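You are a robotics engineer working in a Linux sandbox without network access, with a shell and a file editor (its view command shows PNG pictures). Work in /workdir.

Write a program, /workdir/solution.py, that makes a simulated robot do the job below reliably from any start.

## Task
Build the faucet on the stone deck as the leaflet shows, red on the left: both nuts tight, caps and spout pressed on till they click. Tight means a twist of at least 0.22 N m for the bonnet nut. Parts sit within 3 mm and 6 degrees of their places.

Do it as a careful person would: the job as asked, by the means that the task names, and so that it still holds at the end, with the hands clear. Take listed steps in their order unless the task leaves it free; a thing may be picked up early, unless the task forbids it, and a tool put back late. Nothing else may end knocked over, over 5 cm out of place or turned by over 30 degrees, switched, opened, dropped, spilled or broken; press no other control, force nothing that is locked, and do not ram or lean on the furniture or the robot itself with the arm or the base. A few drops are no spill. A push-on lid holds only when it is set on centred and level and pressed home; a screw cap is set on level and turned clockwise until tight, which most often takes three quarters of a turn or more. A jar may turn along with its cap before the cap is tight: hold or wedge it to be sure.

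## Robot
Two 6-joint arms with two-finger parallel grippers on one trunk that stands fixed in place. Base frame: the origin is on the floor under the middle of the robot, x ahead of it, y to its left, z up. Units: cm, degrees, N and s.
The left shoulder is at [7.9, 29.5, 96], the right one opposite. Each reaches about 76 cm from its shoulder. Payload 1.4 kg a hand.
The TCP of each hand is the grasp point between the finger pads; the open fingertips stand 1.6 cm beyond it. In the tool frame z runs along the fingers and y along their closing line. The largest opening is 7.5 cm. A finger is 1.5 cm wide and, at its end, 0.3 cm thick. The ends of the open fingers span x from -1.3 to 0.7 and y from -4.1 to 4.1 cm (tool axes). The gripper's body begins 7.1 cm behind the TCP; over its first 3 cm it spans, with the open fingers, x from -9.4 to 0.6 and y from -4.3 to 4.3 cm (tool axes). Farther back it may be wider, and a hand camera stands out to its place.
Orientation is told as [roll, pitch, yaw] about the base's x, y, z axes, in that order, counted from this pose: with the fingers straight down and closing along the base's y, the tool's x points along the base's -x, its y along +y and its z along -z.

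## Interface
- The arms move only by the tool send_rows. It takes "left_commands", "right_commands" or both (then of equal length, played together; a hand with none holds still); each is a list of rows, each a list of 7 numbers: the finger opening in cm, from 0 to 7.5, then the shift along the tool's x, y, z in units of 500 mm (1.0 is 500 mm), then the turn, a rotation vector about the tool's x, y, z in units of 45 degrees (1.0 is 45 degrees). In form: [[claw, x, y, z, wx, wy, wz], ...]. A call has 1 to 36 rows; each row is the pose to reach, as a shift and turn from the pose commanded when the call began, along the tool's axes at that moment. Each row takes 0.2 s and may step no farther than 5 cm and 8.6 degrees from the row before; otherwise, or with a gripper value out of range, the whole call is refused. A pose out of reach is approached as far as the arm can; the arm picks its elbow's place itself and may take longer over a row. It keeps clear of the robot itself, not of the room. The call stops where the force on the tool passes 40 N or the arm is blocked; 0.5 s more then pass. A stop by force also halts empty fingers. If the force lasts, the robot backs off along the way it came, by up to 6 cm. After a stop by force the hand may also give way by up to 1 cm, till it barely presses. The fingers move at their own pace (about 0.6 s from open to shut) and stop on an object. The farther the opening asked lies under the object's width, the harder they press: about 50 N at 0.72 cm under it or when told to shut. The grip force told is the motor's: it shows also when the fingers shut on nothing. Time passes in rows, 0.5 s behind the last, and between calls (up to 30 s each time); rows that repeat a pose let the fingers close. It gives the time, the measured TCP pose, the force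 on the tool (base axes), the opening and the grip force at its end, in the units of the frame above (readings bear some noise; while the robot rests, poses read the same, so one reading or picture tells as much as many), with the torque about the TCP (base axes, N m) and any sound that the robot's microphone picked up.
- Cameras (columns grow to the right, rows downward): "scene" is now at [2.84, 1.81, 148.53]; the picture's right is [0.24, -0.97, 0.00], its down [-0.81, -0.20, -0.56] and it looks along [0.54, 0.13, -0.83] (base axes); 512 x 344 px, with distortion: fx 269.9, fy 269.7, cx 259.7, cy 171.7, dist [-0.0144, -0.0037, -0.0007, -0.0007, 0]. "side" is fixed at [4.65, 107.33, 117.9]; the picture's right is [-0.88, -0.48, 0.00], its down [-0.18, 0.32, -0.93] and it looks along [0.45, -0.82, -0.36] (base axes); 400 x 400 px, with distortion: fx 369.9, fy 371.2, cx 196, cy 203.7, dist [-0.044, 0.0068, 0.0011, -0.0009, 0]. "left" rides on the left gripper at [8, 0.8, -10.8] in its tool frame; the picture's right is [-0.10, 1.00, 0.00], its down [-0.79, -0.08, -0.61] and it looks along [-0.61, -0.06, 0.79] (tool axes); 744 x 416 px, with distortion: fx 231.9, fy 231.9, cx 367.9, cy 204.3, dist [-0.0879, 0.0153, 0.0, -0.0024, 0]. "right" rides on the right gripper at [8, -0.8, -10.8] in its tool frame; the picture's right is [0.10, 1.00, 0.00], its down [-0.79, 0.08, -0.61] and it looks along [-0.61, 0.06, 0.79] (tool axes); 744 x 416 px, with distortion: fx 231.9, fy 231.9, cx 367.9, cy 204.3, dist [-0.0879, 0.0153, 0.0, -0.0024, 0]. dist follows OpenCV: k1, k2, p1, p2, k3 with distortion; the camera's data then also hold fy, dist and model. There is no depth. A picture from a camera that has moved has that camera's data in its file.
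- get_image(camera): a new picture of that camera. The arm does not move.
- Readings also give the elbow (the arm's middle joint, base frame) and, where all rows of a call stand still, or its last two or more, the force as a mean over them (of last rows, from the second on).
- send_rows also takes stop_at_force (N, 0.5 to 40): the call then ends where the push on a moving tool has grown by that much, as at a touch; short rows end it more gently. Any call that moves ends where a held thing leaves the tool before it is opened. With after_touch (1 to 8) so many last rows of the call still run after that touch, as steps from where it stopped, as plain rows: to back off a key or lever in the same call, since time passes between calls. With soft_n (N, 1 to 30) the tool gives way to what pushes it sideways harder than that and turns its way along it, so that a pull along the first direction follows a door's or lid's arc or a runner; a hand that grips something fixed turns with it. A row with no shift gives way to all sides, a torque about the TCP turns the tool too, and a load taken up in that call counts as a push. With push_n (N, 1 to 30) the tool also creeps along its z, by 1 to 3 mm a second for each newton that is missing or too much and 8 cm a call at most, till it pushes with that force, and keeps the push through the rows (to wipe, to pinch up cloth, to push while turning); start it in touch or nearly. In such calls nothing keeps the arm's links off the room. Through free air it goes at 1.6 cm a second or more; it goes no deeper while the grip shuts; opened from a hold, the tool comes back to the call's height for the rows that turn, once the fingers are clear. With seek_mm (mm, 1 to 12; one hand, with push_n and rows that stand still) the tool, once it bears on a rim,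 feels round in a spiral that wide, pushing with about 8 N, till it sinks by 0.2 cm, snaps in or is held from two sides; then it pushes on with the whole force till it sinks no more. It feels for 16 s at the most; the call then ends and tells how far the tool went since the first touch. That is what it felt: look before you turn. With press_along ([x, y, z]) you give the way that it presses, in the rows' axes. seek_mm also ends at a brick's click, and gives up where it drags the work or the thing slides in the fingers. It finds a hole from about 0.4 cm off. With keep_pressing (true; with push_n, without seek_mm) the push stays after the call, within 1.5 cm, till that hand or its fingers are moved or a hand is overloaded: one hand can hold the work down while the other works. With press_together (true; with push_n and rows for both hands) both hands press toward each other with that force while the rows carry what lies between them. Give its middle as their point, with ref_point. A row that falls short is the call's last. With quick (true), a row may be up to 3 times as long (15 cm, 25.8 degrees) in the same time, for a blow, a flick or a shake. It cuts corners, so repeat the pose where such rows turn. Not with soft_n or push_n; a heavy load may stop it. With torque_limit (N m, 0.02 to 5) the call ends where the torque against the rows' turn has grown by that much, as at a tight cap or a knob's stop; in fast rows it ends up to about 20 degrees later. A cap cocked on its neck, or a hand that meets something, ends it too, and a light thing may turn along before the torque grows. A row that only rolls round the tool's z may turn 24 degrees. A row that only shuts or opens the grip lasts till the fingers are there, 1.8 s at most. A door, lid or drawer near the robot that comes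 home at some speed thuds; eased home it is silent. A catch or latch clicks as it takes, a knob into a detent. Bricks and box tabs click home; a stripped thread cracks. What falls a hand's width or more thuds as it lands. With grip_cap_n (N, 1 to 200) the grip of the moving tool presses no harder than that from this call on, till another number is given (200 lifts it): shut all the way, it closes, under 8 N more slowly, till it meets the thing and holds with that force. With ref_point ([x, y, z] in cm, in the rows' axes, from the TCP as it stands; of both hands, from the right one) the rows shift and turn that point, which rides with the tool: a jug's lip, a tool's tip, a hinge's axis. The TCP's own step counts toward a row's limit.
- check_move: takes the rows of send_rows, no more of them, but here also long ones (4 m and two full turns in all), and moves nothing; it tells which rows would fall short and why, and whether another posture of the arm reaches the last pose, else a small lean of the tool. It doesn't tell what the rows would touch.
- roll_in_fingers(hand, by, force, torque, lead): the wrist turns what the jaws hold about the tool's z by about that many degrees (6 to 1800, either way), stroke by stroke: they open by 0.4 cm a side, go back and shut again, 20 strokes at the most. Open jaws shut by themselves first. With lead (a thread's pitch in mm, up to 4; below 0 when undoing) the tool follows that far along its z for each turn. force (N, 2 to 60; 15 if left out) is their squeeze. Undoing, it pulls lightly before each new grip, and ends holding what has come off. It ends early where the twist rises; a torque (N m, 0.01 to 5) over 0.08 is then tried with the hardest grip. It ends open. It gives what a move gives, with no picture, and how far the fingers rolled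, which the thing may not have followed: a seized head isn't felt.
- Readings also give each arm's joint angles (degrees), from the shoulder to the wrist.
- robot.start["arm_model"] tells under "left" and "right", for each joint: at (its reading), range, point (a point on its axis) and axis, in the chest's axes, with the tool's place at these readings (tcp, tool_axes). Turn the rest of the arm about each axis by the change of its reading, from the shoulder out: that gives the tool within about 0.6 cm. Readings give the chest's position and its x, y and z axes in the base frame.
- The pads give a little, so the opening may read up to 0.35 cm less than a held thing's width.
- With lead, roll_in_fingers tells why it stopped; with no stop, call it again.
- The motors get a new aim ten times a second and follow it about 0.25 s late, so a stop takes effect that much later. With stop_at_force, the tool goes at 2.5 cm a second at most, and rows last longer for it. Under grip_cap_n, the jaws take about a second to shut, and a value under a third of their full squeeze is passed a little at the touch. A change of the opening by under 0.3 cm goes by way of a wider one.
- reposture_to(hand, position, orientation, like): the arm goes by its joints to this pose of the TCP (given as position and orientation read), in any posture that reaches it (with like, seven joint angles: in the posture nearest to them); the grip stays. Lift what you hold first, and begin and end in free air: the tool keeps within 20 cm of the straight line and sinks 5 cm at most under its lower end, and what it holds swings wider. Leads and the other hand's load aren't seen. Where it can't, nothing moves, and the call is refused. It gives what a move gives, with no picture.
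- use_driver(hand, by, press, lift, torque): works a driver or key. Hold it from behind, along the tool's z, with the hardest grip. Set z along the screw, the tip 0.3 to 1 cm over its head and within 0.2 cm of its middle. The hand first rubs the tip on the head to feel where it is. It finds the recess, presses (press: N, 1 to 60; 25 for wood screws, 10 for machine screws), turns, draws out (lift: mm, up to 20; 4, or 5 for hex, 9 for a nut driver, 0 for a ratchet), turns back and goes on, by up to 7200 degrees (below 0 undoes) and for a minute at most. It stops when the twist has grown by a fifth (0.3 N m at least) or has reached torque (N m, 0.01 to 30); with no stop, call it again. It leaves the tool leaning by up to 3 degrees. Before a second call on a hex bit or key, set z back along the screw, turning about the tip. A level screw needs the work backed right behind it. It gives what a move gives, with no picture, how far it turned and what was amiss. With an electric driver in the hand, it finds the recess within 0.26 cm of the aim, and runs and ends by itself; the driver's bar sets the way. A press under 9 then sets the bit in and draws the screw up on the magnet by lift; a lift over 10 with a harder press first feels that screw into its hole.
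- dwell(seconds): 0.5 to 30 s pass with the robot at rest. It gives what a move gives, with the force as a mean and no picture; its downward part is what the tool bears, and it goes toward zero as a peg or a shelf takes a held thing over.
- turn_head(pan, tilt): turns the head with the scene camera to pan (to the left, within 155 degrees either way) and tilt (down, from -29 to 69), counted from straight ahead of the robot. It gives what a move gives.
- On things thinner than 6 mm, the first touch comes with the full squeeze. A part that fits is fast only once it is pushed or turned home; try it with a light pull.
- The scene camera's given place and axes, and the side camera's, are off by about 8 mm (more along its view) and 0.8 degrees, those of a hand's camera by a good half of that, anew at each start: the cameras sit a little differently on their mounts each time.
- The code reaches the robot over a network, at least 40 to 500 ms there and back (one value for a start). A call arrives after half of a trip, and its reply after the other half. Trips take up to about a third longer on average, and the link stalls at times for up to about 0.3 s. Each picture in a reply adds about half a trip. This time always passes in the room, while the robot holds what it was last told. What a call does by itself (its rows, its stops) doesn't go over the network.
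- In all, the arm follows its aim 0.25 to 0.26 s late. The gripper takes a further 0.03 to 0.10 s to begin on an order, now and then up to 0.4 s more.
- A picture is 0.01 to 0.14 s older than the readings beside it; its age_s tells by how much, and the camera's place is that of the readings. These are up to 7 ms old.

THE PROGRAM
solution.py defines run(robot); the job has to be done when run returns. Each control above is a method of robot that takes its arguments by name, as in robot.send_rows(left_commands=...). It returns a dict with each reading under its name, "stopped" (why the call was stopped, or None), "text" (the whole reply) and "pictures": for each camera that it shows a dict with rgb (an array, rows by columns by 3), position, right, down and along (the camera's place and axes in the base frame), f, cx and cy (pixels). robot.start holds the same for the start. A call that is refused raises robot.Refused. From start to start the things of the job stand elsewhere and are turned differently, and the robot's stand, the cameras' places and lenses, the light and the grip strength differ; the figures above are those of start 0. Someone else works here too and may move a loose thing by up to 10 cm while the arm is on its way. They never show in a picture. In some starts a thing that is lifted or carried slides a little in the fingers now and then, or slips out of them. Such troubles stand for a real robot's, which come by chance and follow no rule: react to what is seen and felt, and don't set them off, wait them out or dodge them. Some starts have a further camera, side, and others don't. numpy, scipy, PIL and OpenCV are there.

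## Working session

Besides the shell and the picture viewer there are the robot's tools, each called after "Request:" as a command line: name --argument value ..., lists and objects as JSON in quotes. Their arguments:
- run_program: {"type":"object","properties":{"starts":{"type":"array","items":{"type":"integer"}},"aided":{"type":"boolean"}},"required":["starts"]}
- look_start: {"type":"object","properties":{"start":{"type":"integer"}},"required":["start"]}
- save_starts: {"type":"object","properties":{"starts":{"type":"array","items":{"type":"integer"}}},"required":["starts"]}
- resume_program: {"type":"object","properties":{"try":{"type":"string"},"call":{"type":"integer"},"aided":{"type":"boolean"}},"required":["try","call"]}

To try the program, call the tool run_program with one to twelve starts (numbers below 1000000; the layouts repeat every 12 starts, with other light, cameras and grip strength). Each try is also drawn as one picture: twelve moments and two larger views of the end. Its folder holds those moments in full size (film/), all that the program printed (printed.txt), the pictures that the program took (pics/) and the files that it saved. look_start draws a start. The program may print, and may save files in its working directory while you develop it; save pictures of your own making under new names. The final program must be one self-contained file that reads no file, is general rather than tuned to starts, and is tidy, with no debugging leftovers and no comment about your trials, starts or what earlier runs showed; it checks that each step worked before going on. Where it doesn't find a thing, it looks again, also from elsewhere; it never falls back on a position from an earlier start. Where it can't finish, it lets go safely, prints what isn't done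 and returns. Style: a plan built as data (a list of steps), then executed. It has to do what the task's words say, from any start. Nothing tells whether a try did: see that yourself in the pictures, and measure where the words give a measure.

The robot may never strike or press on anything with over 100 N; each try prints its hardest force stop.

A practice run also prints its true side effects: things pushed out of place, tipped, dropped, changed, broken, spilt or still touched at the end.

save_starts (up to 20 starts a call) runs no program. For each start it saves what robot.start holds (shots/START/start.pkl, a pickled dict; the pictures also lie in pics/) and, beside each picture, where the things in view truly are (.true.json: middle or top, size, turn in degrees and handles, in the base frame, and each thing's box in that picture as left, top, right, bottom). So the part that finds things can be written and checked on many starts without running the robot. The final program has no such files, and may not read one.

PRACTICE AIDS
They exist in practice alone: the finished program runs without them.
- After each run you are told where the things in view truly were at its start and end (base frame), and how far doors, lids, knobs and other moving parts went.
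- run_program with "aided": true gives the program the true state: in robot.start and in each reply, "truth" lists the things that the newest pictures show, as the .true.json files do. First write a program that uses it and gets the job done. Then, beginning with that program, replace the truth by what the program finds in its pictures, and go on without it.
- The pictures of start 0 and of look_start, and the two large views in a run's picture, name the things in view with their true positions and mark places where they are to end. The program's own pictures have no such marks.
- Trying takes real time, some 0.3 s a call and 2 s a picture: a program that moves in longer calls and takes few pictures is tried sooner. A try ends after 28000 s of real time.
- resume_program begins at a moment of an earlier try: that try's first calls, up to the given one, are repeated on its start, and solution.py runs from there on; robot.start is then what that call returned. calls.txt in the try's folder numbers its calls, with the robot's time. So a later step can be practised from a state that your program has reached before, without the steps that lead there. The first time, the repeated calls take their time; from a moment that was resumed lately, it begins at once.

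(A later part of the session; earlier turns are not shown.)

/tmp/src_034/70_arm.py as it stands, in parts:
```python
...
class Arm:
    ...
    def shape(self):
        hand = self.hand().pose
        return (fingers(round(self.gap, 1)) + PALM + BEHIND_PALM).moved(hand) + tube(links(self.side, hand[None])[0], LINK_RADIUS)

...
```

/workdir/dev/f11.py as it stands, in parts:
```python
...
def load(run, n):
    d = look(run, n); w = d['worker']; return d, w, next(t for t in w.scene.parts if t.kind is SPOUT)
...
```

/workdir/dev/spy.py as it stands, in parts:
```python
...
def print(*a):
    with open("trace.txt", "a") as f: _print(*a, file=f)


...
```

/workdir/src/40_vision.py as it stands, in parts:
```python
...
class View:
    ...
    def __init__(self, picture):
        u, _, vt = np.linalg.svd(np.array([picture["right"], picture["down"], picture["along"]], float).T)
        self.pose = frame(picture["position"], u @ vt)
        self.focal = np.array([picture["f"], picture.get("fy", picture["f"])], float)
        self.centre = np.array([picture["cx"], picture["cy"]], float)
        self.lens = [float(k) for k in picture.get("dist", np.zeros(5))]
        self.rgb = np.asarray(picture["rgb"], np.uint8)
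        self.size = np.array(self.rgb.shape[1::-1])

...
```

Request:
run_program --starts '[72,73,74,75,76,77,78,79,80,81,82,83]'

```text
start 72: the program ran to its end; ended at 1169 s after 671 calls; force stops 0; side effects: none; picture: runs/034_start72/film.png
truly, at the start (base frame, cm): faucet deck middle [57.0, 27.3, 80.2], turned -91.0 degrees; red cartridge middle [39.1, 35.2, 77.9], turned -78.0 degrees; tall handle base middle [34.8, 20.5, 76.3], turned -80.0 degrees; cross handle middle [35.1, 43.1, 75.3], turned -15.0 degrees; blue cartridge middle [51.3, -7.4, 78.3], turned 149.0 degrees; tall handle base middle [44.5, 20.8, 76.3], turned -56.0 degrees; cross handle middle [40.8, 3.6, 75.5], turned -77.0 degrees; spout gasket middle [60.0, 63.5, 75.5], turned -90.0 degrees; low spout base middle [50.0, 62.6, 75.4], turned -67.0 degrees; lift rod middle [45.5, -12.5, 79.1], turned -90.0 degrees; bonnet nut middle [52.5, 49.9, 75.3], turned 167.0 degrees; red index cap middle [40.4, 67.5, 75.1], turned -108.0 degrees; bonnet nut middle [53.5, 0.0, 75.3], turned -90.0 degrees; blue index cap middle [37.9, -15.4, 75.1], turned 168.0 degrees; gooseneck spout middle [57.3, -12.0, 81.4], turned -90.0 degrees; white rod cap middle [49.6, -22.3, 75.1], turned 43.0 degrees
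truly, at the end (base frame, cm): faucet deck middle [57.1, 27.3, 80.2], turned -91.0 degrees; red cartridge middle [56.3, 37.5, 84.5], turned -78.0 degrees; tall handle base middle [55.9, 17.2, 82.9], turned -96.0 degrees; cross handle middle [56.3, 37.6, 86.5], turned -91.0 degrees; blue cartridge middle [55.8, 17.2, 84.5], turned 170.0 degrees; tall handle base middle [56.3, 37.5, 82.9], turned -41.0 degrees; cross handle middle [55.9, 17.2, 86.5], turned -91.0 degrees; spout gasket middle [56.1, 27.3, 80.8], turned -123.0 degrees; low spout base middle [56.1, 27.3, 82.1], turned -110.0 degrees; lift rod middle [60.8, 27.1, 85.4], turned -45.0 degrees; bonnet nut middle [56.3, 37.5, 82.7], turned 88.0 degrees; red index cap middle [56.3, 37.5, 88.4], turned 178.0 degrees; bonnet nut middle [55.8, 17.2, 82.7], turned -87.0 degrees; blue index cap middle [55.8, 17.2, 88.4], turned -122.0 degrees; gooseneck spout middle [51.9, 27.3, 90.3], turned -90.0 degrees; white rod cap middle [60.7, 27.0, 90.1], turned 88.0 degrees
The faucet is built.

start 73: the program ran to its end; ended at 1741 s after 827 calls; force stops 0; side effects: none; picture: runs/034_start73/film.png
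truly, at the start (base frame, cm): faucet deck middle [61.8, 14.6, 80.2], turned -91.0 degrees; red cartridge middle [49.0, 19.3, 77.9], turned -17.0 degrees; tall handle base middle [45.8, 32.9, 76.3], turned -19.0 degrees; cross handle middle [49.2, 44.5, 75.5], turned -125.0 degrees; blue cartridge middle [47.7, 3.7, 77.9], turned -67.0 degrees; tall handle base middle [76.0, -6.3, 76.3], turned 151.0 degrees; cross handle middle [41.4, 19.1, 75.1], turned -104.0 degrees; spout gasket middle [63.6, 56.0, 75.5], turned -91.0 degrees; low spout base middle [41.6, 59.6, 75.4], turned 157.0 degrees; lift rod middle [50.5, -22.5, 79.1], turned -90.0 degrees; bonnet nut middle [56.9, 44.6, 75.3], turned -91.0 degrees; red index cap middle [54.3, 60.1, 75.1], turned 142.0 degrees; bonnet nut middle [52.6, -12.7, 75.3], turned -31.0 degrees; blue index cap middle [44.6, -21.9, 75.1], turned 35.0 degrees; gooseneck spout middle [62.3, -22.0, 81.4], turned -90.0 degrees; white rod cap middle [43.5, -37.3, 75.1], turned -94.0 degrees
truly, at the end (base frame, cm): faucet deck middle [61.9, 14.6, 80.2], turned -91.0 degrees; red cartridge middle [61.1, 24.8, 84.5], turned -13.0 degrees; tall handle base middle [61.1, 24.7, 82.9], turned -33.0 degrees; cross handle middle [61.1, 24.8, 86.5], turned 179.0 degrees; blue cartridge middle [60.7, 4.4, 84.5], turned -57.0 degrees; tall handle base middle [60.7, 4.5, 82.9], turned 166.0 degrees; cross handle middle [60.7, 4.4, 86.5], turned -91.0 degrees; spout gasket middle [60.9, 14.6, 80.8], turned -133.0 degrees; low spout base middle [60.9, 14.6, 82.1], turned 91.0 degrees; lift rod middle [65.7, 14.5, 85.3], turned -45.0 degrees; bonnet nut middle [61.0, 24.7, 82.7], turned -129.0 degrees; red index cap middle [61.1, 24.8,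 88.4], turned 56.0 degrees; bonnet nut middle [60.7, 4.4, 82.7], turned -21.0 degrees; blue index cap middle [60.7, 4.4, 88.4], turned 57.0 degrees; gooseneck spout middle [56.7, 14.7, 90.3], turned -92.0 degrees; white rod cap middle [65.7, 14.5, 90.1], turned -17.0 degrees
fit tall base cold: the right arm would be stretched too far
The faucet is built.

start 74: the program ran to its end; ended at 1215 s after 695 calls; force stops 0; side effects: none; picture: runs/034_start74/film.png
truly, at the start (base frame, cm): faucet deck middle [55.0, 16.0, 80.2], turned -90.0 degrees; red cartridge middle [64.7, 32.3, 77.9], turned 164.0 degrees; tall handle base middle [41.6, 47.8, 76.7], turned 19.0 degrees; cross handle middle [41.5, 33.6, 75.1], turned -163.0 degrees; blue cartridge middle [44.5, 15.3, 77.9], turned -170.0 degrees; tall handle base middle [46.3, -10.0, 76.7], turned -90.0 degrees; cross handle middle [36.1, -8.5, 75.5], turned -56.0 degrees; spout gasket middle [59.2, 57.0, 75.5], turned -90.0 degrees; low spout base middle [47.2, 60.3, 75.4], turned 38.0 degrees; lift rod middle [45.5, -22.5, 79.1], turned -90.0 degrees; bonnet nut middle [54.0, 46.2, 75.3], turned 8.0 degrees; red index cap middle [40.8, 59.1, 75.1], turned 105.0 degrees; bonnet nut middle [46.4, -16.6, 75.3], turned -34.0 degrees; blue index cap middle [31.3, -18.3, 74.8], turned 2.0 degrees; gooseneck spout middle [57.3, -22.0, 81.4], turned -90.0 degrees; white rod cap middle [35.2, -23.7, 75.5], turned -110.0 degrees
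truly, at the end (base frame, cm): faucet deck middle [55.0, 16.0, 80.2], turned -90.0 degrees; red cartridge middle [54.1, 26.2, 84.5], turned 142.0 degrees; tall handle base middle [54.1, 26.1, 82.9], turned 5.0 degrees; cross handle middle [54.1, 26.2, 86.5], turned -180.0 degrees; blue cartridge middle [54.0, 5.8, 84.5], turned -179.0 degrees; tall handle base middle [54.1, 5.8, 82.9], turned -70.0 degrees; cross handle middle [54.0, 5.8, 86.5], turned 0.0 degrees; spout gasket middle [54.1, 16.0, 80.8], turned -134.0 degrees; low spout base middle [54.1, 16.0, 82.1], turned -41.0 degrees; lift rod middle [58.8, 16.0, 85.3], turned -52.0 degrees; bonnet nut middle [54.0, 26.2, 82.7], turned -41.0 degrees; red index cap middle [54.1, 26.2, 88.4], turned 69.0 degrees; bonnet nut middle [54.0, 5.8, 82.7], turned -14.0 degrees; blue index cap middle [54.0, 5.8, 88.4], turned 27.0 degrees; gooseneck spout middle [49.9, 16.1, 90.3], turned -91.0 degrees; white rod cap middle [58.8, 16.0, 90.1], turned -60.0 degrees
fit tall base hot: the tall base is not where it was
The faucet is built.

start 75: the program ran to its end; ended at 946 s after 481 calls; force stops 0; side effects: none; picture: runs/034_start75/film.png
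truly, at the start (base frame, cm): faucet deck middle [55.0, 26.0, 80.2], turned -90.0 degrees; red cartridge middle [66.1, 25.4, 77.9], turned 153.0 degrees; tall handle base middle [40.5, 29.5, 76.3], turned 157.0 degrees; cross handle middle [38.4, 59.4, 75.5], turned 149.0 degrees; blue cartridge middle [59.8, -23.1, 77.9], turned 97.0 degrees; tall handle base middle [37.3, 11.4, 76.3], turned 6.0 degrees; cross handle middle [40.8, -26.4, 75.1], turned 37.0 degrees; spout gasket middle [60.0, 63.5, 75.5], turned -90.0 degrees; low spout base middle [43.7, 72.9, 75.1], turned -53.0 degrees; lift rod middle [45.5, -12.5, 79.1], turned -90.0 degrees; bonnet nut middle [49.1, 55.9, 75.3], turned -131.0 degrees; red index cap middle [35.4, 68.4, 75.1], turned 150.0 degrees; bonnet nut middle [56.9, -4.1, 75.3], turned 95.0 degrees; blue index cap middle [46.7, -8.0, 75.1], turned 152.0 degrees; gooseneck spout middle [57.3, -12.0, 81.4], turned -90.0 degrees; white rod cap middle [35.1, -11.5, 75.5], turned -132.0 degrees
truly, at the end (base frame, cm): faucet deck middle [55.0, 26.0, 80.2], turned -90.0 degrees; red cartridge middle [54.1, 36.2, 84.5], turned 178.0 degrees; tall handle base middle [54.1, 36.2, 82.9], turned 172.0 degrees; cross handle middle [54.1, 36.1, 86.5], turned 90.0 degrees; blue cartridge middle [54.1, 15.8, 84.5], turned 121.0 degrees; tall handle base middle [54.1, 15.8, 82.9], turned 20.0 degrees; cross handle middle [54.1, 15.8, 86.5], turned 89.0 degrees; spout gasket middle [81.5, 53.3, 75.1], turned -112.0 degrees; low spout base middle [43.7, 72.9, 75.1], turned -53.0 degrees; lift rod middle [45.5, -12.5, 79.1], turned -90.0 degrees; bonnet nut middle [54.1, 36.1, 82.7], turned -170.0 degrees; red index cap middle [54.1, 36.2, 88.4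], turned 174.0 degrees; bonnet nut middle [54.0, 15.8, 82.7], turned 91.0 degrees; blue index cap middle [54.1, 15.8, 88.4], turned -173.0 degrees; gooseneck spout middle [57.3, -12.0, 81.4], turned -90.0 degrees; white rod cap middle [35.1, -11.5, 75.5], turned -132.0 degrees
fit gasket shank: the gasket is not where it was
fit gasket shank: the gasket is out of reach
fit gasket shank: the gasket is out of reach
fit gasket shank: the gasket is out of reach
fit gasket shank: the gasket is out of reach
fit gasket shank: the gasket is out of reach
fit gasket shank: the gasket is out of reach
fit gasket shank: the gasket is out of reach
Not done: fit gasket shank; press_home gasket shank; fit low base shank; press_home low base shank; fit lift rod guide; press_home lift rod guide; fit white rod cap guide; press_home white rod cap guide; fit spout shank; square spout shank; press_home spout shank; inspect; square cross handle hot; square cross handle cold; square spout shank; press_home red index cap hot; press_home blue index cap cold; press_home white rod cap guide; press_home spout shank

start 76: the program ran to its end; ended at 1150 s after 657 calls; force stops 0; side effects: none; picture: runs/034_start76/film.png
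truly, at the start (base frame, cm): faucet deck middle [56.3, 16.8, 80.2], turned -87.0 degrees; red cartridge middle [70.3, 50.3, 77.9], turned 102.0 degrees; tall handle base middle [42.0, 17.8, 76.3], turned -28.0 degrees; cross handle middle [40.9, 55.2, 75.5], turned 148.0 degrees; blue cartridge middle [70.1, -15.1, 77.9], turned -106.0 degrees; tall handle base middle [32.9, 28.9, 76.3], turned 19.0 degrees; cross handle middle [37.0, 2.3, 75.1], turned -60.0 degrees; spout gasket middle [60.0, 53.5, 75.5], turned -90.0 degrees; low spout base middle [51.9, 56.7, 75.4], turned 141.0 degrees; lift rod middle [45.5, -22.5, 79.1], turned -90.0 degrees; bonnet nut middle [53.1, 46.9, 75.3], turned 126.0 degrees; red index cap middle [40.9, 64.0, 74.8], turned 173.0 degrees; bonnet nut middle [52.2, -16.5, 75.3], turned -135.0 degrees; blue index cap middle [38.5, -18.7, 75.1], turned -90.0 degrees; gooseneck spout middle [57.3, -22.0, 81.4], turned -90.0 degrees; white rod cap middle [34.4, -32.3, 75.1], turned 163.0 degrees
truly, at the end (base frame, cm): faucet deck middle [56.3, 16.8, 80.2], turned -87.0 degrees; red cartridge middle [54.9, 26.9, 84.5], turned 71.0 degrees; tall handle base middle [55.9, 6.6, 82.9], turned -38.0 degrees; cross handle middle [54.9, 26.9, 86.5], turned 94.0 degrees; blue cartridge middle [55.9, 6.6, 84.5], turned -81.0 degrees; tall handle base middle [54.9, 27.0, 82.9], turned 39.0 degrees; cross handle middle [55.9, 6.6, 86.5], turned 2.0 degrees; spout gasket middle [55.3, 16.8, 80.8], turned -121.0 degrees; low spout base middle [55.4, 16.8, 82.1], turned 69.0 degrees; lift rod middle [60.1, 17.0, 85.3], turned -52.0 degrees; bonnet nut middle [54.8, 26.9, 82.7], turned 88.0 degrees; red index cap middle [54.9, 26.9, 88.4],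 turned 121.0 degrees; bonnet nut middle [55.8, 6.6, 82.7], turned -149.0 degrees; blue index cap middle [55.9, 6.6, 88.4], turned -62.0 degrees; gooseneck spout middle [51.2, 16.6, 90.3], turned -88.0 degrees; white rod cap middle [60.1, 17.0, 90.1], turned -141.0 degrees
The faucet is built.

start 77: the program ran to its end; ended at 1301 s after 737 calls; force stops 0; side effects: none; picture: runs/034_start77/film.png
truly, at the start (base frame, cm): faucet deck middle [50.6, 24.7, 80.2], turned 150.0 degrees; red cartridge middle [63.8, 45.8, 78.3], turned 90.0 degrees; tall handle base middle [46.3, 47.0, 76.7], turned -90.0 degrees; cross handle middle [37.9, 60.1, 75.5], turned -5.0 degrees; blue cartridge middle [64.2, 6.6, 77.9], turned 84.0 degrees; tall handle base middle [39.5, -27.9, 76.3], turned -72.0 degrees; cross handle middle [43.6, -0.7, 75.5], turned -9.0 degrees; spout gasket middle [60.0, 58.5, 75.5], turned -90.0 degrees; low spout base middle [48.6, 58.1, 75.4], turned -61.0 degrees; lift rod middle [45.8, -15.9, 79.1], turned -91.0 degrees; bonnet nut middle [54.4, 48.2, 75.3], turned -62.0 degrees; red index cap middle [50.4, 71.9, 74.8], turned 149.0 degrees; bonnet nut middle [56.8, -0.9, 75.3], turned 99.0 degrees; blue index cap middle [42.7, -10.8, 75.1], turned -179.0 degrees; gooseneck spout middle [57.6, -15.6, 81.4], turned -91.0 degrees; white rod cap middle [31.8, -12.4, 75.1], turned 110.0 degrees
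truly, at the end (base frame, cm): faucet deck middle [50.6, 24.7, 80.2], turned 150.0 degrees; red cartridge middle [60.0, 20.5, 84.5], turned 57.0 degrees; tall handle base middle [42.2, 30.6, 82.9], turned -112.0 degrees; cross handle middle [42.3, 30.6, 86.5], turned -30.0 degrees; blue cartridge middle [42.3, 30.6, 84.5], turned 68.0 degrees; tall handle base middle [60.0, 20.6, 82.9], turned -27.0 degrees; cross handle middle [60.0, 20.5, 86.5], turned 60.0 degrees; spout gasket middle [51.2, 25.6, 80.8], turned -64.0 degrees; low spout base middle [51.2, 25.6, 82.1], turned -95.0 degrees; lift rod middle [48.7, 21.4, 85.3], turned -58.0 degrees; bonnet nut middle [42.3, 30.6, 82.7], turned -98.0 degrees; red index cap middle [60.0, 20.5, 88.4], turned 90.0 degrees; bonnet nut middle [60.0, 20.6, 82.7], turned 128.0 degrees; blue index cap middle [42.3, 30.6, 88.4], turned -128.0 degrees; gooseneck spout middle [53.3, 29.1, 90.3], turned 148.0 degrees; white rod cap middle [48.7, 21.4, 90.1], turned 142.0 degrees
The faucet is built.

start 78: the program ran to its end; ended at 1288 s after 710 calls; force stops 0; side effects: none; picture: runs/034_start78/film.png
truly, at the start (base frame, cm): faucet deck middle [53.8, 8.1, 80.2], turned -92.0 degrees; red cartridge middle [32.0, 48.6, 78.3], turned 73.0 degrees; tall handle base middle [33.1, 17.4, 76.3], turned 135.0 degrees; cross handle middle [58.2, 30.8, 75.6], turned -152.0 degrees; blue cartridge middle [58.0, -24.6, 78.3], turned 41.0 degrees; tall handle base middle [34.3, -19.7, 76.7], turned -10.0 degrees; cross handle middle [33.4, 6.3, 75.1], turned -66.0 degrees; spout gasket middle [55.0, 43.5, 75.5], turned -90.0 degrees; low spout base middle [40.3, 45.6, 75.4], turned 10.0 degrees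; lift rod middle [40.9, -32.4, 79.1], turned -91.0 degrees; bonnet nut middle [45.0, 37.0, 75.3], turned 37.0 degrees; red index cap middle [39.1, 55.3, 74.8], turned -152.0 degrees; bonnet nut middle [51.2, -22.3, 75.3], turned -138.0 degrees; blue index cap middle [44.8, -26.2, 75.1], turned 102.0 degrees; gooseneck spout middle [52.8, -32.1, 81.4], turned -91.0 degrees; white rod cap middle [47.8, -41.6, 75.1], turned -178.0 degrees
truly, at the end (base frame, cm): faucet deck middle [53.9, 8.1, 80.2], turned -92.0 degrees; red cartridge middle [53.2, 18.3, 84.5], turned 24.0 degrees; tall handle base middle [53.2, 18.3, 82.9], turned 172.0 degrees; cross handle middle [53.2, 18.3, 86.5], turned -93.0 degrees; blue cartridge middle [52.6, -2.0, 84.5], turned 71.0 degrees; tall handle base middle [52.5, -2.0, 82.9], turned -41.0 degrees; cross handle middle [52.6, -2.0, 86.5], turned -91.0 degrees; spout gasket middle [52.9, 8.1, 80.8], turned -114.0 degrees; low spout base middle [52.9, 8.1, 82.1], turned -45.0 degrees; lift rod middle [57.7, 8.0, 85.3], turned -88.0 degrees; bonnet nut middle [53.2, 18.3, 82.7], turned -1.0 degrees; red index cap middle [53.2, 18.3, 88.4], turned 157.0 degrees; bonnet nut middle [52.5, -2.0, 82.7], turned -133.0 degrees; blue index cap middle [52.6, -2.0, 88.4], turned 134.0 degrees; gooseneck spout middle [48.7, 8.3, 90.3], turned -92.0 degrees; white rod cap middle [57.7, 8.0, 90.1], turned -134.0 degrees
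fit red cartridge hot: the red cartridge does not go on
The faucet is built.

start 79: the program ran to its end; ended at 1601 s after 895 calls; force stops 0; side effects: none; picture: runs/034_start79/film.png
truly, at the start (base frame, cm): faucet deck middle [55.9, 13.1, 80.2], turned -92.0 degrees; red cartridge middle [32.6, 27.2, 77.9], turned 116.0 degrees; tall handle base middle [50.1, 46.5, 76.7], turned -13.0 degrees; cross handle middle [43.0, 15.5, 75.1], turned -176.0 degrees; blue cartridge middle [75.9, -16.3, 77.9], turned 42.0 degrees; tall handle base middle [47.7, -41.2, 76.3], turned 93.0 degrees; cross handle middle [34.4, 20.3, 75.1], turned 0.0 degrees; spout gasket middle [59.6, 50.1, 75.5], turned -88.0 degrees; low spout base middle [37.9, 39.7, 75.4], turned -3.0 degrees; lift rod middle [44.9, -25.9, 79.1], turned -88.0 degrees; bonnet nut middle [50.9, 37.6, 75.3], turned 69.0 degrees; red index cap middle [38.5, 53.7, 75.1], turned 150.0 degrees; bonnet nut middle [52.4, -13.1, 75.3], turned -88.0 degrees; blue index cap middle [48.7, -19.3, 75.1], turned 117.0 degrees; gooseneck spout middle [56.7, -25.0, 81.4], turned -88.0 degrees; white rod cap middle [34.5, -24.9, 75.5], turned 14.0 degrees
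truly, at the end (base frame, cm): faucet deck middle [55.9, 13.1, 80.2], turned -92.0 degrees; red cartridge middle [55.3, 23.3, 84.5], turned 112.0 degrees; tall handle base middle [55.4, 23.3, 82.9], turned -37.0 degrees; cross handle middle [54.5, 3.0, 86.5], turned 180.0 degrees; blue cartridge middle [54.5, 3.0, 84.5], turned 74.0 degrees; tall handle base middle [54.4, 3.0, 82.9], turned 140.0 degrees; cross handle middle [55.3, 23.3, 86.5], turned -2.0 degrees; spout gasket middle [55.0, 13.1, 80.8], turned -116.0 degrees; low spout base middle [55.0, 13.2, 82.1], turned -11.0 degrees; lift rod middle [59.7, 13.0, 85.3], turned -42.0 degrees; bonnet nut middle [55.3, 23.3, 82.7], turned 37.0 degrees; red index cap middle [55.3, 23.3, 88.4], turned 51.0 degrees; bonnet nut middle [54.5, 3.0, 82.7], turned -87.0 degrees; blue index cap middle [54.5, 3.0, 88.4], turned 144.0 degrees; gooseneck spout middle [50.8, 13.4, 90.3], turned -93.0 degrees; white rod cap middle [59.7, 13.0, 90.1], turned 83.0 degrees
fit cross handle cold: the cross handle slipped out of the fingers
fit cross handle cold: the cross handle does not come up with the hand
fit gasket shank: the gasket slipped out of the fingers
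fit gasket shank: the fingers missed the gasket
fit gasket shank: the fingers missed the gasket
fit gasket shank: the gasket slipped out of the fingers
fit gasket shank: the gasket is out of reach
fit gasket shank: the fingers missed the gasket
fit gasket shank: the gasket slipped out of the fingers
fit low base shank: the low base is not where it was
The faucet is built.

start 80: the program ran to its end; ended at 1328 s after 715 calls; force stops 0; side effects: none; picture: runs/034_start80/film.png
truly, at the start (base frame, cm): faucet deck middle [53.6, 10.4, 80.2], turned -94.0 degrees; red cartridge middle [42.6, 22.4, 77.9], turned 172.0 degrees; tall handle base middle [44.7, 34.0, 76.7], turned -18.0 degrees; cross handle middle [64.5, 39.1, 75.5], turned 160.0 degrees; blue cartridge middle [64.5, 4.4, 77.9], turned -29.0 degrees; tall handle base middle [35.3, -28.1, 76.7], turned 158.0 degrees; cross handle middle [34.7, 2.8, 75.1], turned -162.0 degrees; spout gasket middle [60.0, 48.5, 75.5], turned -90.0 degrees; low spout base middle [40.1, 58.8, 75.1], turned 58.0 degrees; lift rod middle [43.6, -26.9, 79.1], turned -92.0 degrees; bonnet nut middle [56.1, 35.1, 75.3], turned 147.0 degrees; red index cap middle [35.9, 48.2, 75.1], turned -166.0 degrees; bonnet nut middle [53.8, -11.7, 75.3], turned -94.0 degrees; blue index cap middle [44.8, -23.2, 75.1], turned 54.0 degrees; gooseneck spout middle [55.4, -26.7, 81.4], turned -92.0 degrees; white rod cap middle [36.0, -36.9, 75.1], turned -6.0 degrees
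truly, at the end (base frame, cm): faucet deck middle [53.6, 10.4, 80.2], turned -94.0 degrees; red cartridge middle [53.3, 20.6, 84.5], turned 174.0 degrees; tall handle base middle [53.3, 20.6, 82.9], turned -32.0 degrees; cross handle middle [53.3, 20.6, 86.5], turned 176.0 degrees; blue cartridge middle [52.0, 0.3, 84.5], turned -56.0 degrees; tall handle base middle [52.0, 0.3, 82.9], turned -172.0 degrees; cross handle middle [52.0, 0.3, 86.5], turned -95.0 degrees; spout gasket middle [52.7, 10.5, 80.8], turned -116.0 degrees; low spout base middle [52.7, 10.4, 82.1], turned -2.0 degrees; lift rod middle [57.4, 10.1, 85.3], turned -61.0 degrees; red index cap middle [53.3, 20.6, 88.4], turned -174.0 degrees; bonnet nut middle [52.0, 0.3, 82.7], turned -126.0 degrees; blue index cap middle [52.0, 0.3, 88.4], turned 140.0 degrees; gooseneck spout middle [48.5, 10.9, 90.3], turned -96.0 degrees; white rod cap middle [57.4, 10.1, 90.1], turned -3.0 degrees; blue valve tray middle [50.0, 43.0, 74.9], turned -90.0 degrees
fit tall base cold: the tall base slipped out of the fingers
fit tall base cold: the tall base is not where it was
fit lift rod guide: the lift rod does not go on
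The faucet is built.

start 81: the program ran to its end; ended at 1502 s after 778 calls; force stops 0; side effects: none; picture: runs/034_start81/film.png
truly, at the start (base frame, cm): faucet deck middle [66.1, 6.7, 80.2], turned -85.0 degrees; red cartridge middle [51.5, 15.7, 77.9], turned -14.0 degrees; tall handle base middle [48.7, 7.5, 76.3], turned -118.0 degrees; cross handle middle [47.7, 24.5, 75.1], turned -105.0 degrees; blue cartridge middle [45.3, -29.1, 77.9], turned 76.0 degrees; tall handle base middle [53.4, -44.1, 76.3], turned -72.0 degrees; cross handle middle [45.9, -12.7, 75.2], turned 45.0 degrees; spout gasket middle [69.0, 46.4, 75.5], turned -93.0 degrees; low spout base middle [55.0, 32.9, 75.4], turned -1.0 degrees; lift rod middle [58.0, -32.5, 79.1], turned -89.0 degrees; bonnet nut middle [62.6, 31.6, 75.3], turned 179.0 degrees; red index cap middle [53.5, 44.4, 75.1], turned 43.0 degrees; bonnet nut middle [61.2, -22.7, 75.3], turned 168.0 degrees; blue index cap middle [50.9, -28.9, 75.1], turned -89.0 degrees; gooseneck spout middle [69.8, -31.8, 81.4], turned -89.0 degrees; white rod cap middle [45.6, -44.5, 75.1], turned 151.0 degrees
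truly, at the end (base frame, cm): faucet deck middle [66.3, 6.7, 80.2], turned -85.0 degrees; red cartridge middle [64.4, 16.7, 84.5], turned -8.0 degrees; tall handle base middle [64.5, 16.7, 82.9], turned -110.0 degrees; cross handle middle [64.5, 16.7, 86.5], turned -86.0 degrees; blue cartridge middle [66.2, -3.6, 84.5], turned 80.0 degrees; tall handle base middle [66.2, -3.6, 82.9], turned -30.0 degrees; cross handle middle [66.3, -3.6, 86.5], turned 6.0 degrees; spout gasket middle [65.3, 6.5, 80.8], turned -118.0 degrees; low spout base middle [65.4, 6.5, 82.1], turned -80.0 degrees; lift rod middle [70.0, 7.0, 85.3], turned -62.0 degrees; bonnet nut middle [64.4, 16.7, 82.7], turned 148.0 degrees; red index cap middle [64.4, 16.7, 88.4], turned 10.0 degrees; bonnet nut middle [66.2, -3.5, 82.7], turned 173.0 degrees; blue index cap middle [66.2, -3.6, 88.4], turned -62.0 degrees; gooseneck spout middle [61.2, 6.2, 90.3], turned -84.0 degrees; white rod cap middle [70.0, 7.0, 90.1], turned -168.0 degrees
fit tall base hot: the tall base does not come up with the hand
The faucet is built.

start 82: the program ran to its end; ended at 1325 s after 680 calls; force stops 0; side effects: none; picture: runs/034_start82/film.png
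truly, at the start (base frame, cm): faucet deck middle [52.5, 17.6, 80.2], turned -85.0 degrees; red cartridge middle [50.1, 63.2, 77.9], turned 125.0 degrees; tall handle base middle [36.9, 28.0, 76.3], turned 0.0 degrees; cross handle middle [63.6, 45.7, 75.3], turned 30.0 degrees; blue cartridge middle [29.3, -33.2, 77.9], turned -51.0 degrees; tall handle base middle [35.8, 18.8, 76.3], turned 9.0 degrees; cross handle middle [33.1, 5.7, 75.1], turned -53.0 degrees; spout gasket middle [55.0, 53.5, 75.5], turned -90.0 degrees; low spout base middle [39.1, 53.9, 75.4], turned 12.0 degrees; lift rod middle [40.5, -22.5, 79.1], turned -90.0 degrees; bonnet nut middle [45.6, 39.4, 75.3], turned -75.0 degrees; red index cap middle [32.3, 63.7, 74.8], turned -54.0 degrees; bonnet nut middle [47.4, -13.1, 75.3], turned -7.0 degrees; blue index cap middle [42.0, -18.9, 75.1], turned 76.0 degrees; gooseneck spout middle [52.3, -22.0, 81.4], turned -90.0 degrees; white rod cap middle [44.1, -32.5, 75.1], turned 162.0 degrees
truly, at the end (base frame, cm): faucet deck middle [52.5, 17.6, 80.2], turned -85.0 degrees; red cartridge middle [50.6, 27.6, 84.5], turned 83.0 degrees; tall handle base middle [50.6, 27.6, 82.9], turned -1.0 degrees; cross handle middle [50.6, 27.6, 86.5], turned 6.0 degrees; blue cartridge middle [52.5, 7.4, 84.5], turned -11.0 degrees; tall handle base middle [52.5, 7.3, 82.9], turned 25.0 degrees; cross handle middle [52.5, 7.3, 86.5], turned 4.0 degrees; spout gasket middle [51.5, 17.5, 80.8], turned -122.0 degrees; low spout base middle [51.6, 17.5, 82.1], turned -26.0 degrees; lift rod middle [56.2, 17.9, 85.3], turned -50.0 degrees; bonnet nut middle [50.6, 27.6, 82.7], turned -157.0 degrees; red index cap middle [50.6, 27.6, 88.4], turned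 -113.0 degrees; bonnet nut middle [52.4, 7.4, 82.7], turned -4.0 degrees; blue index cap middle [52.5, 7.4, 88.4], turned 108.0 degrees; gooseneck spout middle [47.4, 17.0, 90.3], turned -84.0 degrees; white rod cap middle [56.2, 17.9, 90.1], turned -105.0 degrees
The faucet is built.

start 83: the program ran to its end; ended at 1598 s after 900 calls; force stops 0; side effects: none; picture: runs/034_start83/film.png
truly, at the start (base frame, cm): faucet deck middle [56.9, 15.2, 80.2], turned -93.0 degrees; red cartridge middle [41.9, 19.5, 77.9], turned -143.0 degrees; tall handle base middle [50.1, 50.8, 76.7], turned 142.0 degrees; cross handle middle [40.0, 30.7, 75.1], turned -29.0 degrees; blue cartridge middle [50.3, -33.2, 77.9], turned -138.0 degrees; tall handle base middle [71.2, 13.6, 76.3], turned -104.0 degrees; cross handle middle [43.2, 11.9, 75.1], turned 92.0 degrees; spout gasket middle [65.0, 53.5, 75.5], turned -90.0 degrees; low spout base middle [77.1, 51.8, 75.1], turned -6.0 degrees; lift rod middle [50.5, -22.5, 79.1], turned -90.0 degrees; bonnet nut middle [61.8, 40.6, 75.3], turned 120.0 degrees; red index cap middle [42.6, 43.7, 75.1], turned -37.0 degrees; bonnet nut middle [59.0, -6.6, 75.3], turned 41.0 degrees; blue index cap middle [52.4, -15.6, 75.1], turned -112.0 degrees; gooseneck spout middle [62.3, -22.0, 81.4], turned -90.0 degrees; white rod cap middle [38.0, -21.7, 75.1], turned 36.0 degrees
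truly, at the end (base frame, cm): faucet deck middle [56.9, 15.2, 80.2], turned -93.0 degrees; red cartridge middle [56.5, 25.5, 84.5], turned -129.0 degrees; tall handle base middle [56.5, 25.5, 82.9], turned 112.0 degrees; cross handle middle [56.6, 25.5, 86.5], turned -6.0 degrees; blue cartridge middle [55.4, 5.2, 84.5], turned -100.0 degrees; tall handle base middle [55.3, 5.2, 82.9], turned -86.0 degrees; cross handle middle [55.4, 5.2, 86.5], turned 87.0 degrees; spout gasket middle [56.0, 15.3, 80.8], turned -123.0 degrees; low spout base middle [55.9, 15.3, 82.1], turned -30.0 degrees; lift rod middle [60.7, 15.0, 85.3], turned -46.0 degrees; red index cap middle [56.5, 25.5, 88.4], turned -60.0 degrees; bonnet nut middle [55.3, 5.2, 82.7], turned 44.0 degrees; blue index cap middle [55.4, 5.2, 88.4], turned -85.0 degrees; gooseneck spout middle [51.8, 15.6, 90.3], turned -95.0 degrees; white rod cap middle [60.7, 15.0, 90.1], turned 104.0 degrees; blue valve tray middle [55.0, 48.0, 74.9], turned -90.0 degrees
fit low base shank: the left arm would be stretched too far
fit low base shank: the fingers missed the low base
fit low base shank: the left arm would be stretched too far
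press_home white rod cap guide: the fingers missed the white rod cap
press_home white rod cap guide: the fingers missed the white rod cap
The faucet is built.
```

View /workdir/runs/034_start75/film.png

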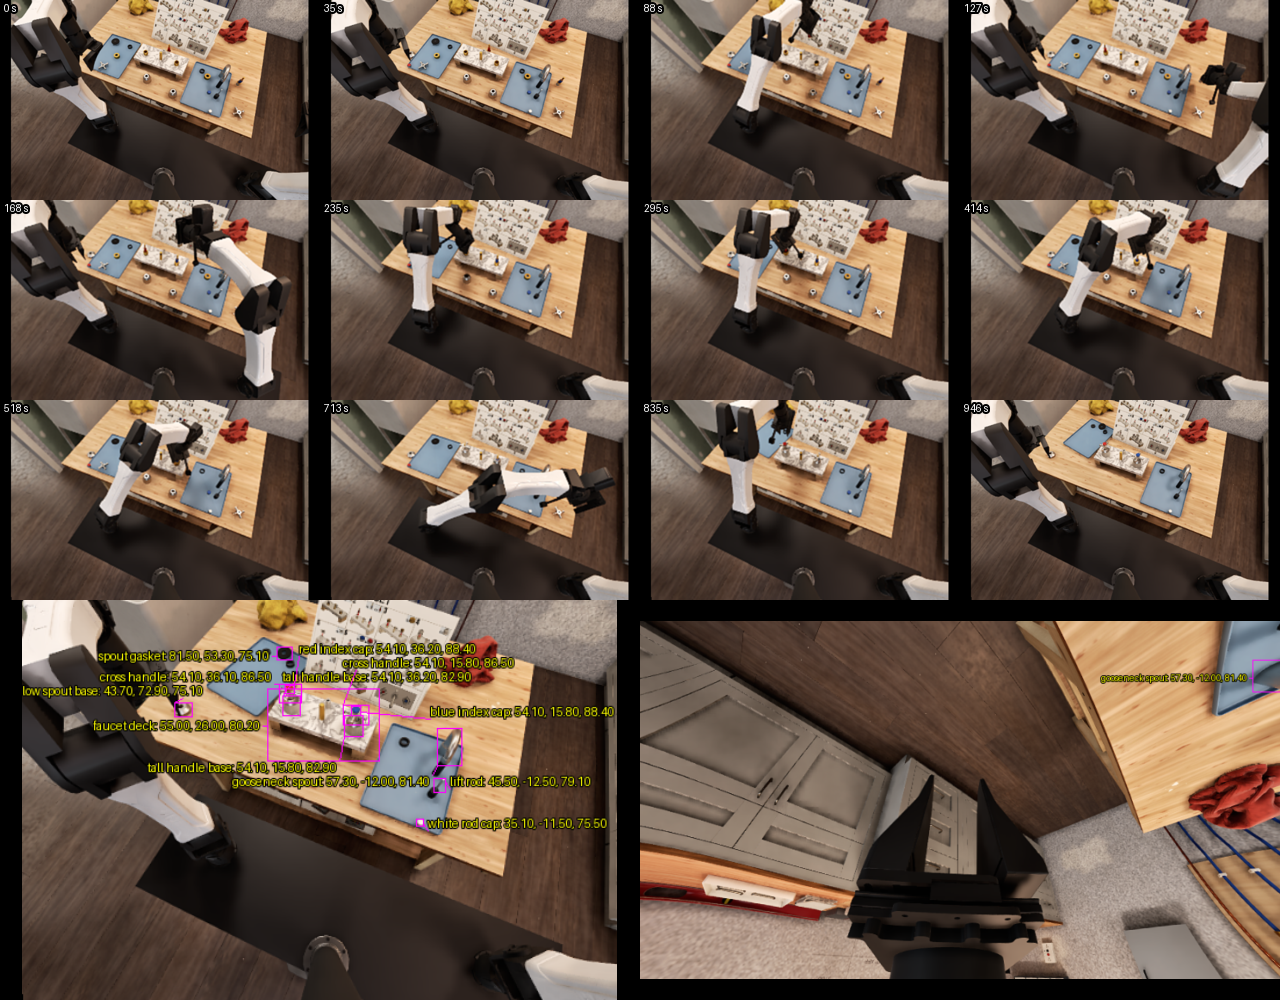

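```bash
cd /workdir; cat runs/034_start75/calls.txt | tail -75 | awk '{printf "%s ", $0; if (NR%5==0) print ""}'; echo; ls runs/034_start75/pics | tail -50 | grep png | tr '\n' ' '; ls runs/034_start75/film; cat dev/f2.py
```

```text
407 823.1 s send_rows 408 824.7 s send_rows 409 826.4 s send_rows 410 827.3 s reposture_to 411 828.4 s send_rows 
412 830.3 s send_rows 413 831.5 s send_rows 414 831.7 s get_image 415 834.8 s send_rows 416 838.8 s send_rows 
417 841.5 s send_rows 418 841.6 s get_image 419 843.6 s send_rows 420 843.7 s get_image 421 844.9 s send_rows 
422 846.0 s send_rows 423 847.0 s send_rows 424 848.1 s send_rows 425 849.2 s send_rows 426 851.5 s send_rows 
427 851.7 s get_image 428 854.6 s send_rows 429 857.9 s send_rows 430 858.1 s get_image 431 860.5 s send_rows 
432 860.6 s get_image 433 862.2 s send_rows 434 863.3 s send_rows 435 864.4 s send_rows 436 864.6 s get_image 
437 866.0 s send_rows 438 868.4 s send_rows 439 870.1 s send_rows 440 871.8 s send_rows 441 873.4 s send_rows 
442 874.4 s reposture_to 443 875.4 s send_rows 444 877.1 s send_rows 445 878.5 s send_rows 446 878.6 s get_image 
447 880.5 s send_rows 448 885.7 s send_rows 449 888.3 s send_rows 450 888.5 s get_image 451 889.7 s send_rows 
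452 892.3 s send_rows 453 895.5 s send_rows 454 895.6 s get_image 455 898.6 s send_rows 456 898.8 s get_image 
457 903.8 s send_rows 458 903.9 s get_image 459 907.0 s send_rows 460 907.1 s get_image 461 910.7 s send_rows 
462 910.9 s get_image 463 914.0 s send_rows 464 914.1 s get_image 465 917.7 s send_rows 466 917.9 s get_image 
467 920.9 s send_rows 468 921.1 s get_image 469 924.6 s send_rows 470 924.8 s get_image 471 927.9 s send_rows 
472 928.1 s get_image 473 931.6 s send_rows 474 931.8 s get_image 475 934.8 s send_rows 476 935.0 s get_image 
477 938.4 s send_rows 478 938.6 s get_image 479 941.8 s send_rows 480 942.0 s get_image 481 946.2 s send_rows 

443_left.png 450_left.png 461_left.png 466_left.png 468_left.png 475_left.png 478_left.png 480_left.png 484_left.png 494_left.png 499_left.png 503_left.png 505_left.png 507_left.png 509_left.png 511_left.png 513_left.png 515_left.png 517_left.png 519_left.png 522_left.png 524_left.png 526_left.png 528_left.png 530_left.png 00_0s.png
01_35s.png
02_88s.png
03_127s.png
04_168s.png
05_235s.png
06_295s.png
07_414s.png
08_518s.png
09_713s.png
10_835s.png
11_946s.png
from lib import *
run, mode = sys.argv[1], sys.argv[2]
ims = []
for n in sys.argv[3:]:
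    f = glob.glob(f'/workdir/runs/{run}/pics/{n}_*.png')[0]; p = json.load(open(f[:-4] + '.json')); p['rgb'] = cv2.imread(f)[..., ::-1]; v = View(p)
    x, y, z, r = map(float, mode.split(','))
    c = v.project(np.array([[x, y, z]]))[0]; px = r / norm(v.eye - (x, y, z)) * 232
    px = min(px, 200)
    if not v.shows(np.array([x, y, z])): continue
    im = overlay(v, [], 330 / (2 * px), box=(c[0] - px, c[1] - px, c[0] + px, c[1] + px), flip=p['down'][2] > 0, label=os.path.basename(f)[:-4])
    ims.append(im)
cv2.imwrite('/tmp/a.png', tile(ims))
```

```bash
cd /workdir/runs/034_start75; python3 - <<'EOF'
import cv2, numpy as np, json
ims=[cv2.imread(f'film/{n}.png') for n in ('00_0s','09_713s','10_835s','11_946s')]
print(ims[0].shape)
h,w=ims[0].shape[:2]
ims=[cv2.resize(i[:int(h*.55),int(w*.1):int(w*.65)],None,fx=2.2*512/w,fy=2.2*512/w,interpolation=cv2.INTER_CUBIC) for i in ims]
cv2.imwrite('/tmp/a.png',np.vstack([np.hstack(ims[:2]),np.hstack(ims[2:])]))
ims=[]
for n in (475,494,499,503,505,507):
    im=cv2.imread(f'pics/{n}_left.png')[::-1,::-1].copy(); p=json.load(open(f'pics/{n}_left.json')); cv2.putText(im,str(n)+str(np.round(p['position'])),(5,20),0,0.6,(0,255,255),2); ims.append(im)
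cv2.imwrite('/tmp/b.png',np.vstack([np.hstack(ims[i:i+2]) for i in (0,2,4)]))
EOF
cat printed.txt | head -12 | cut -c1-200
```

```text
(400, 640, 3)
fit gasket shank: the gasket is not where it was
fit gasket shank: the gasket is out of reach
fit gasket shank: the gasket is out of reach
fit gasket shank: the gasket is out of reach
fit gasket shank: the gasket is out of reach
fit gasket shank: the gasket is out of reach
fit gasket shank: the gasket is out of reach
fit gasket shank: the gasket is out of reach
Not done: fit gasket shank; press_home gasket shank; fit low base shank; press_home low base shank; fit lift rod guide; press_home lift rod guide; fit white rod cap guide; press_home white rod cap gui
```

View /tmp/a.png

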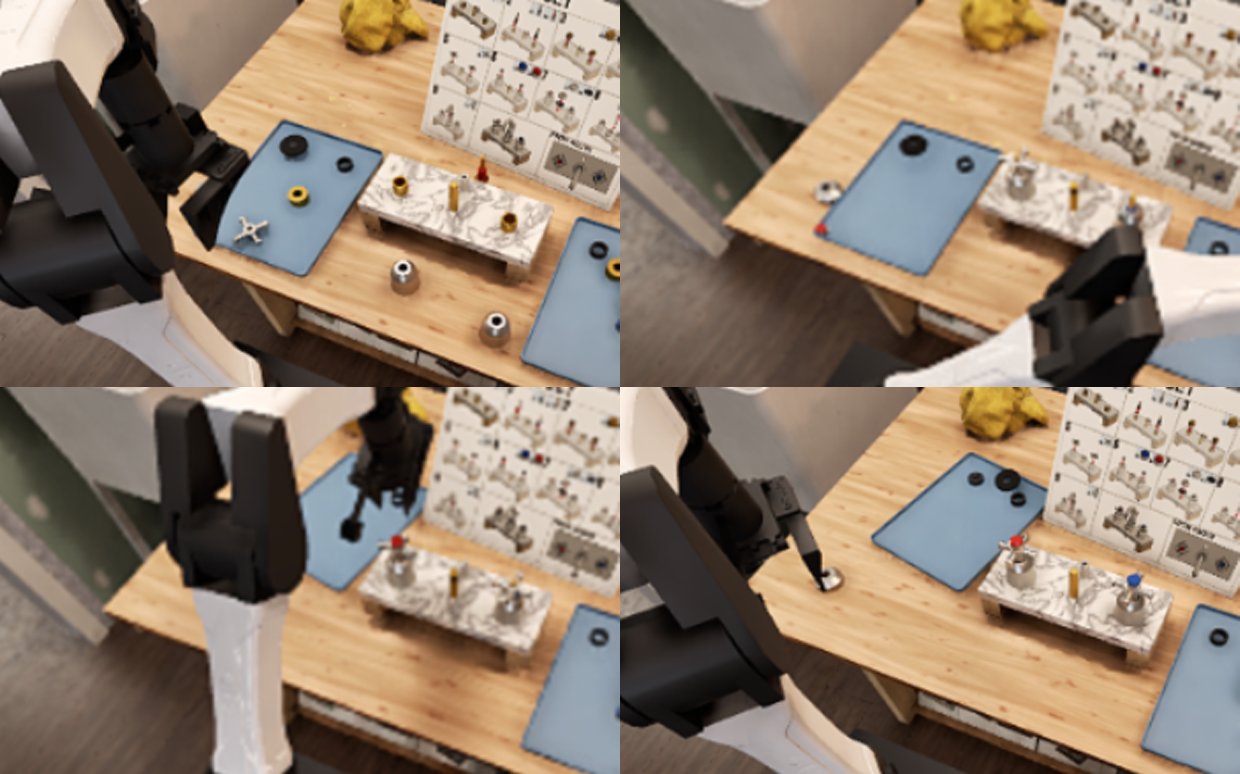

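View /tmp/b.png

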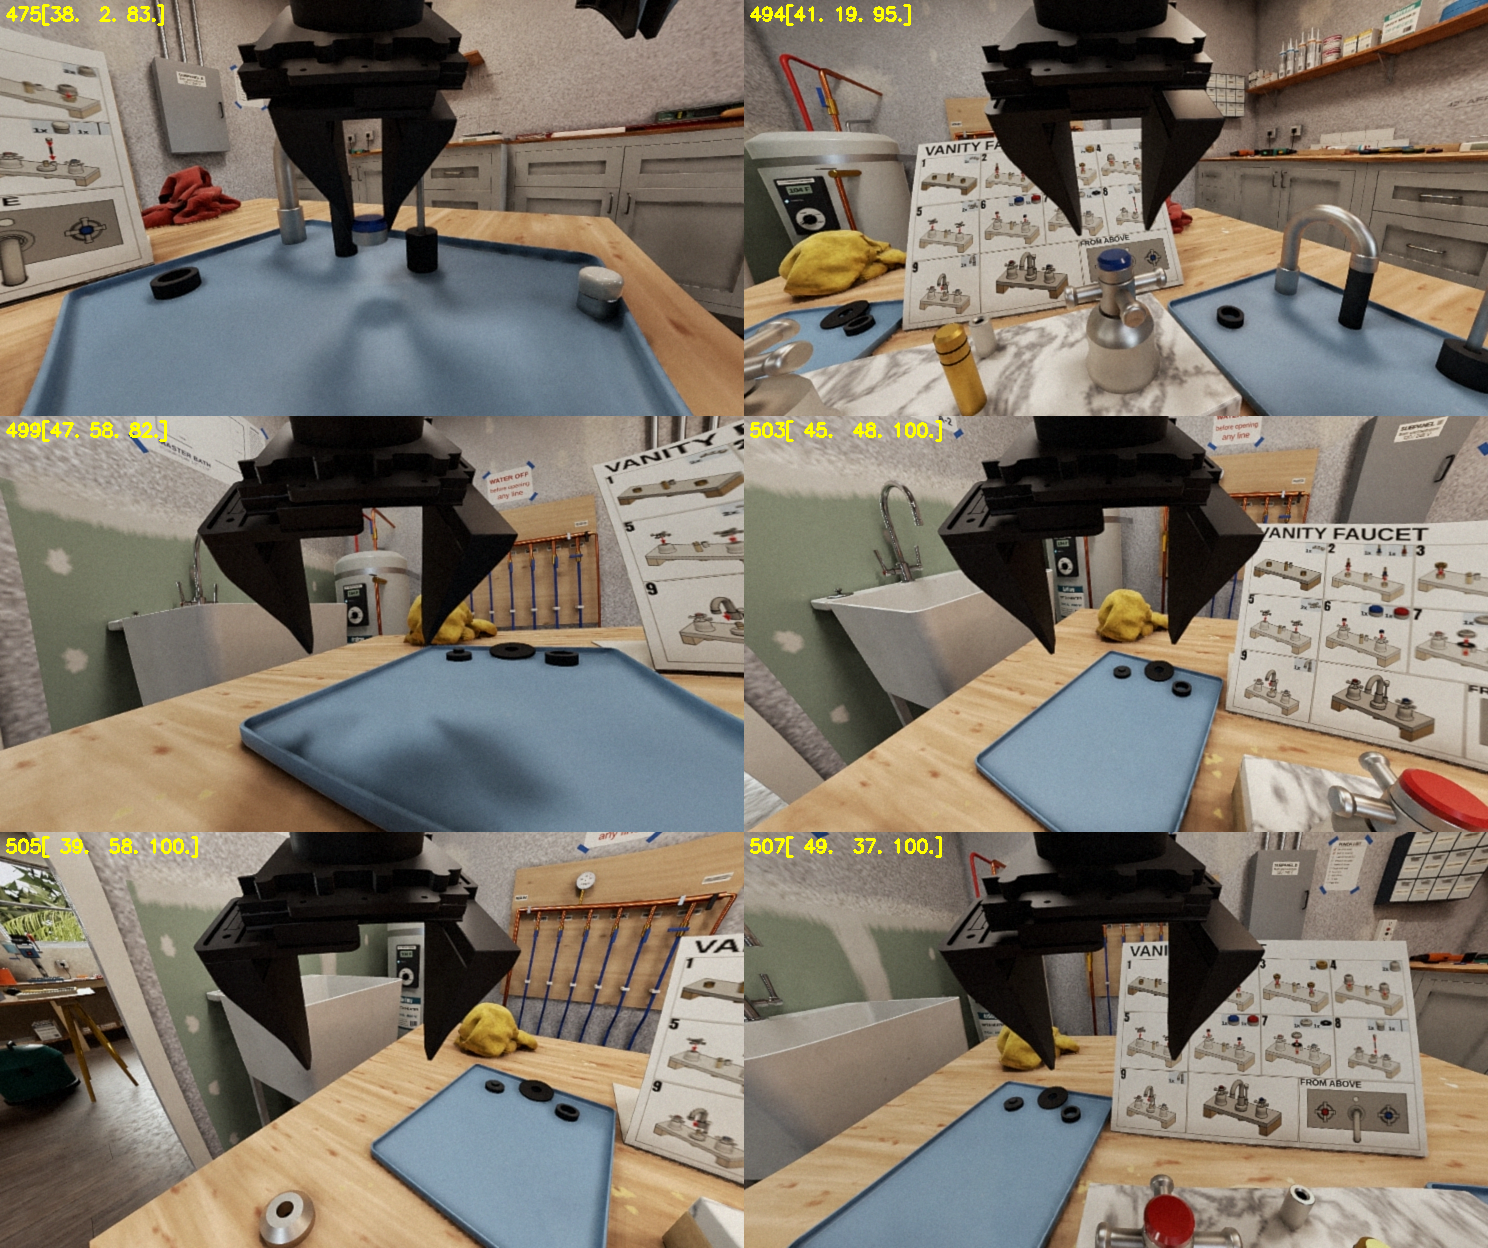

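```bash
cd /workdir/runs/034_start75; sed -n 365,412p calls.txt | awk '{printf "%s | ", $0; if (NR%6==0) print ""}'; echo; ls pics | grep png | tail -45 | head -22 | tr '\n' ' '; cat pics/443_left.json | cut -c1-600; ls; tail -3 printed.txt | cut -c1-1500
```

```text
365 737.1 s get_image | 366 739.5 s send_rows | 367 739.7 s get_image | 368 741.1 s send_rows | 369 742.2 s send_rows | 370 743.3 s send_rows | 
371 743.5 s get_image | 372 744.9 s send_rows | 373 748.8 s send_rows | 374 749.7 s reposture_to | 375 750.8 s send_rows | 376 752.5 s send_rows | 
377 754.0 s send_rows | 378 754.1 s get_image | 379 759.4 s send_rows | 380 764.7 s send_rows | 381 767.2 s send_rows | 382 767.4 s get_image | 
383 769.4 s send_rows | 384 769.6 s get_image | 385 770.8 s send_rows | 386 771.9 s send_rows | 387 773.0 s send_rows | 388 774.1 s send_rows | 
389 779.8 s send_rows | 390 782.0 s send_rows | 391 782.2 s get_image | 392 785.4 s send_rows | 393 789.6 s send_rows | 394 789.8 s get_image | 
395 792.7 s send_rows | 396 792.8 s get_image | 397 794.4 s send_rows | 398 795.4 s send_rows | 399 796.5 s send_rows | 400 797.6 s send_rows | 
401 798.7 s send_rows | 402 799.7 s send_rows | 403 799.9 s get_image | 404 801.4 s send_rows | 405 803.9 s send_rows | 406 821.4 s send_rows | 
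407 823.1 s send_rows | 408 824.7 s send_rows | 409 826.4 s send_rows | 410 827.3 s reposture_to | 411 828.4 s send_rows | 412 830.3 s send_rows | 

349_left.png 362_left.png 366_left.png 368_left.png 376_left.png 379_left.png 381_left.png 385_left.png 392_left.png 397_left.png 399_left.png 407_left.png 410_left.png 412_left.png 416_left.png 424_left.png 428_left.png 430_left.png 437_left.png 440_left.png 443_left.png 450_left.png {"position": [42.17, 35.11, 98.22], "right": [-0.0899, 0.9959, 0.0164], "down": [0.3883, 0.0199, 0.9213], "along": [0.9172, 0.0891, -0.3885], "f": 231.9, "cx": 367.9, "cy": 204.3, "fy": 231.9, "dist": [-0.0879, 0.0153, 0.0, -0.0024, 0], "model": "radial", "age_s": 0.116}
calls.txt
film
film.png
pics
printed.txt
solution.py
fit gasket shank: the gasket is out of reach
fit gasket shank: the gasket is out of reach
Not done: fit gasket shank; press_home gasket shank; fit low base shank; press_home low base shank; fit lift rod guide; press_home lift rod guide; fit white rod cap guide; press_home white rod cap guide; fit spout shank; square spout shank; press_home spout shank; inspect; square cross handle hot; square cross handle cold; square spout shank; press_home red index cap hot; press_home blue index cap cold; press_home white rod cap guide; press_home spout shank
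```

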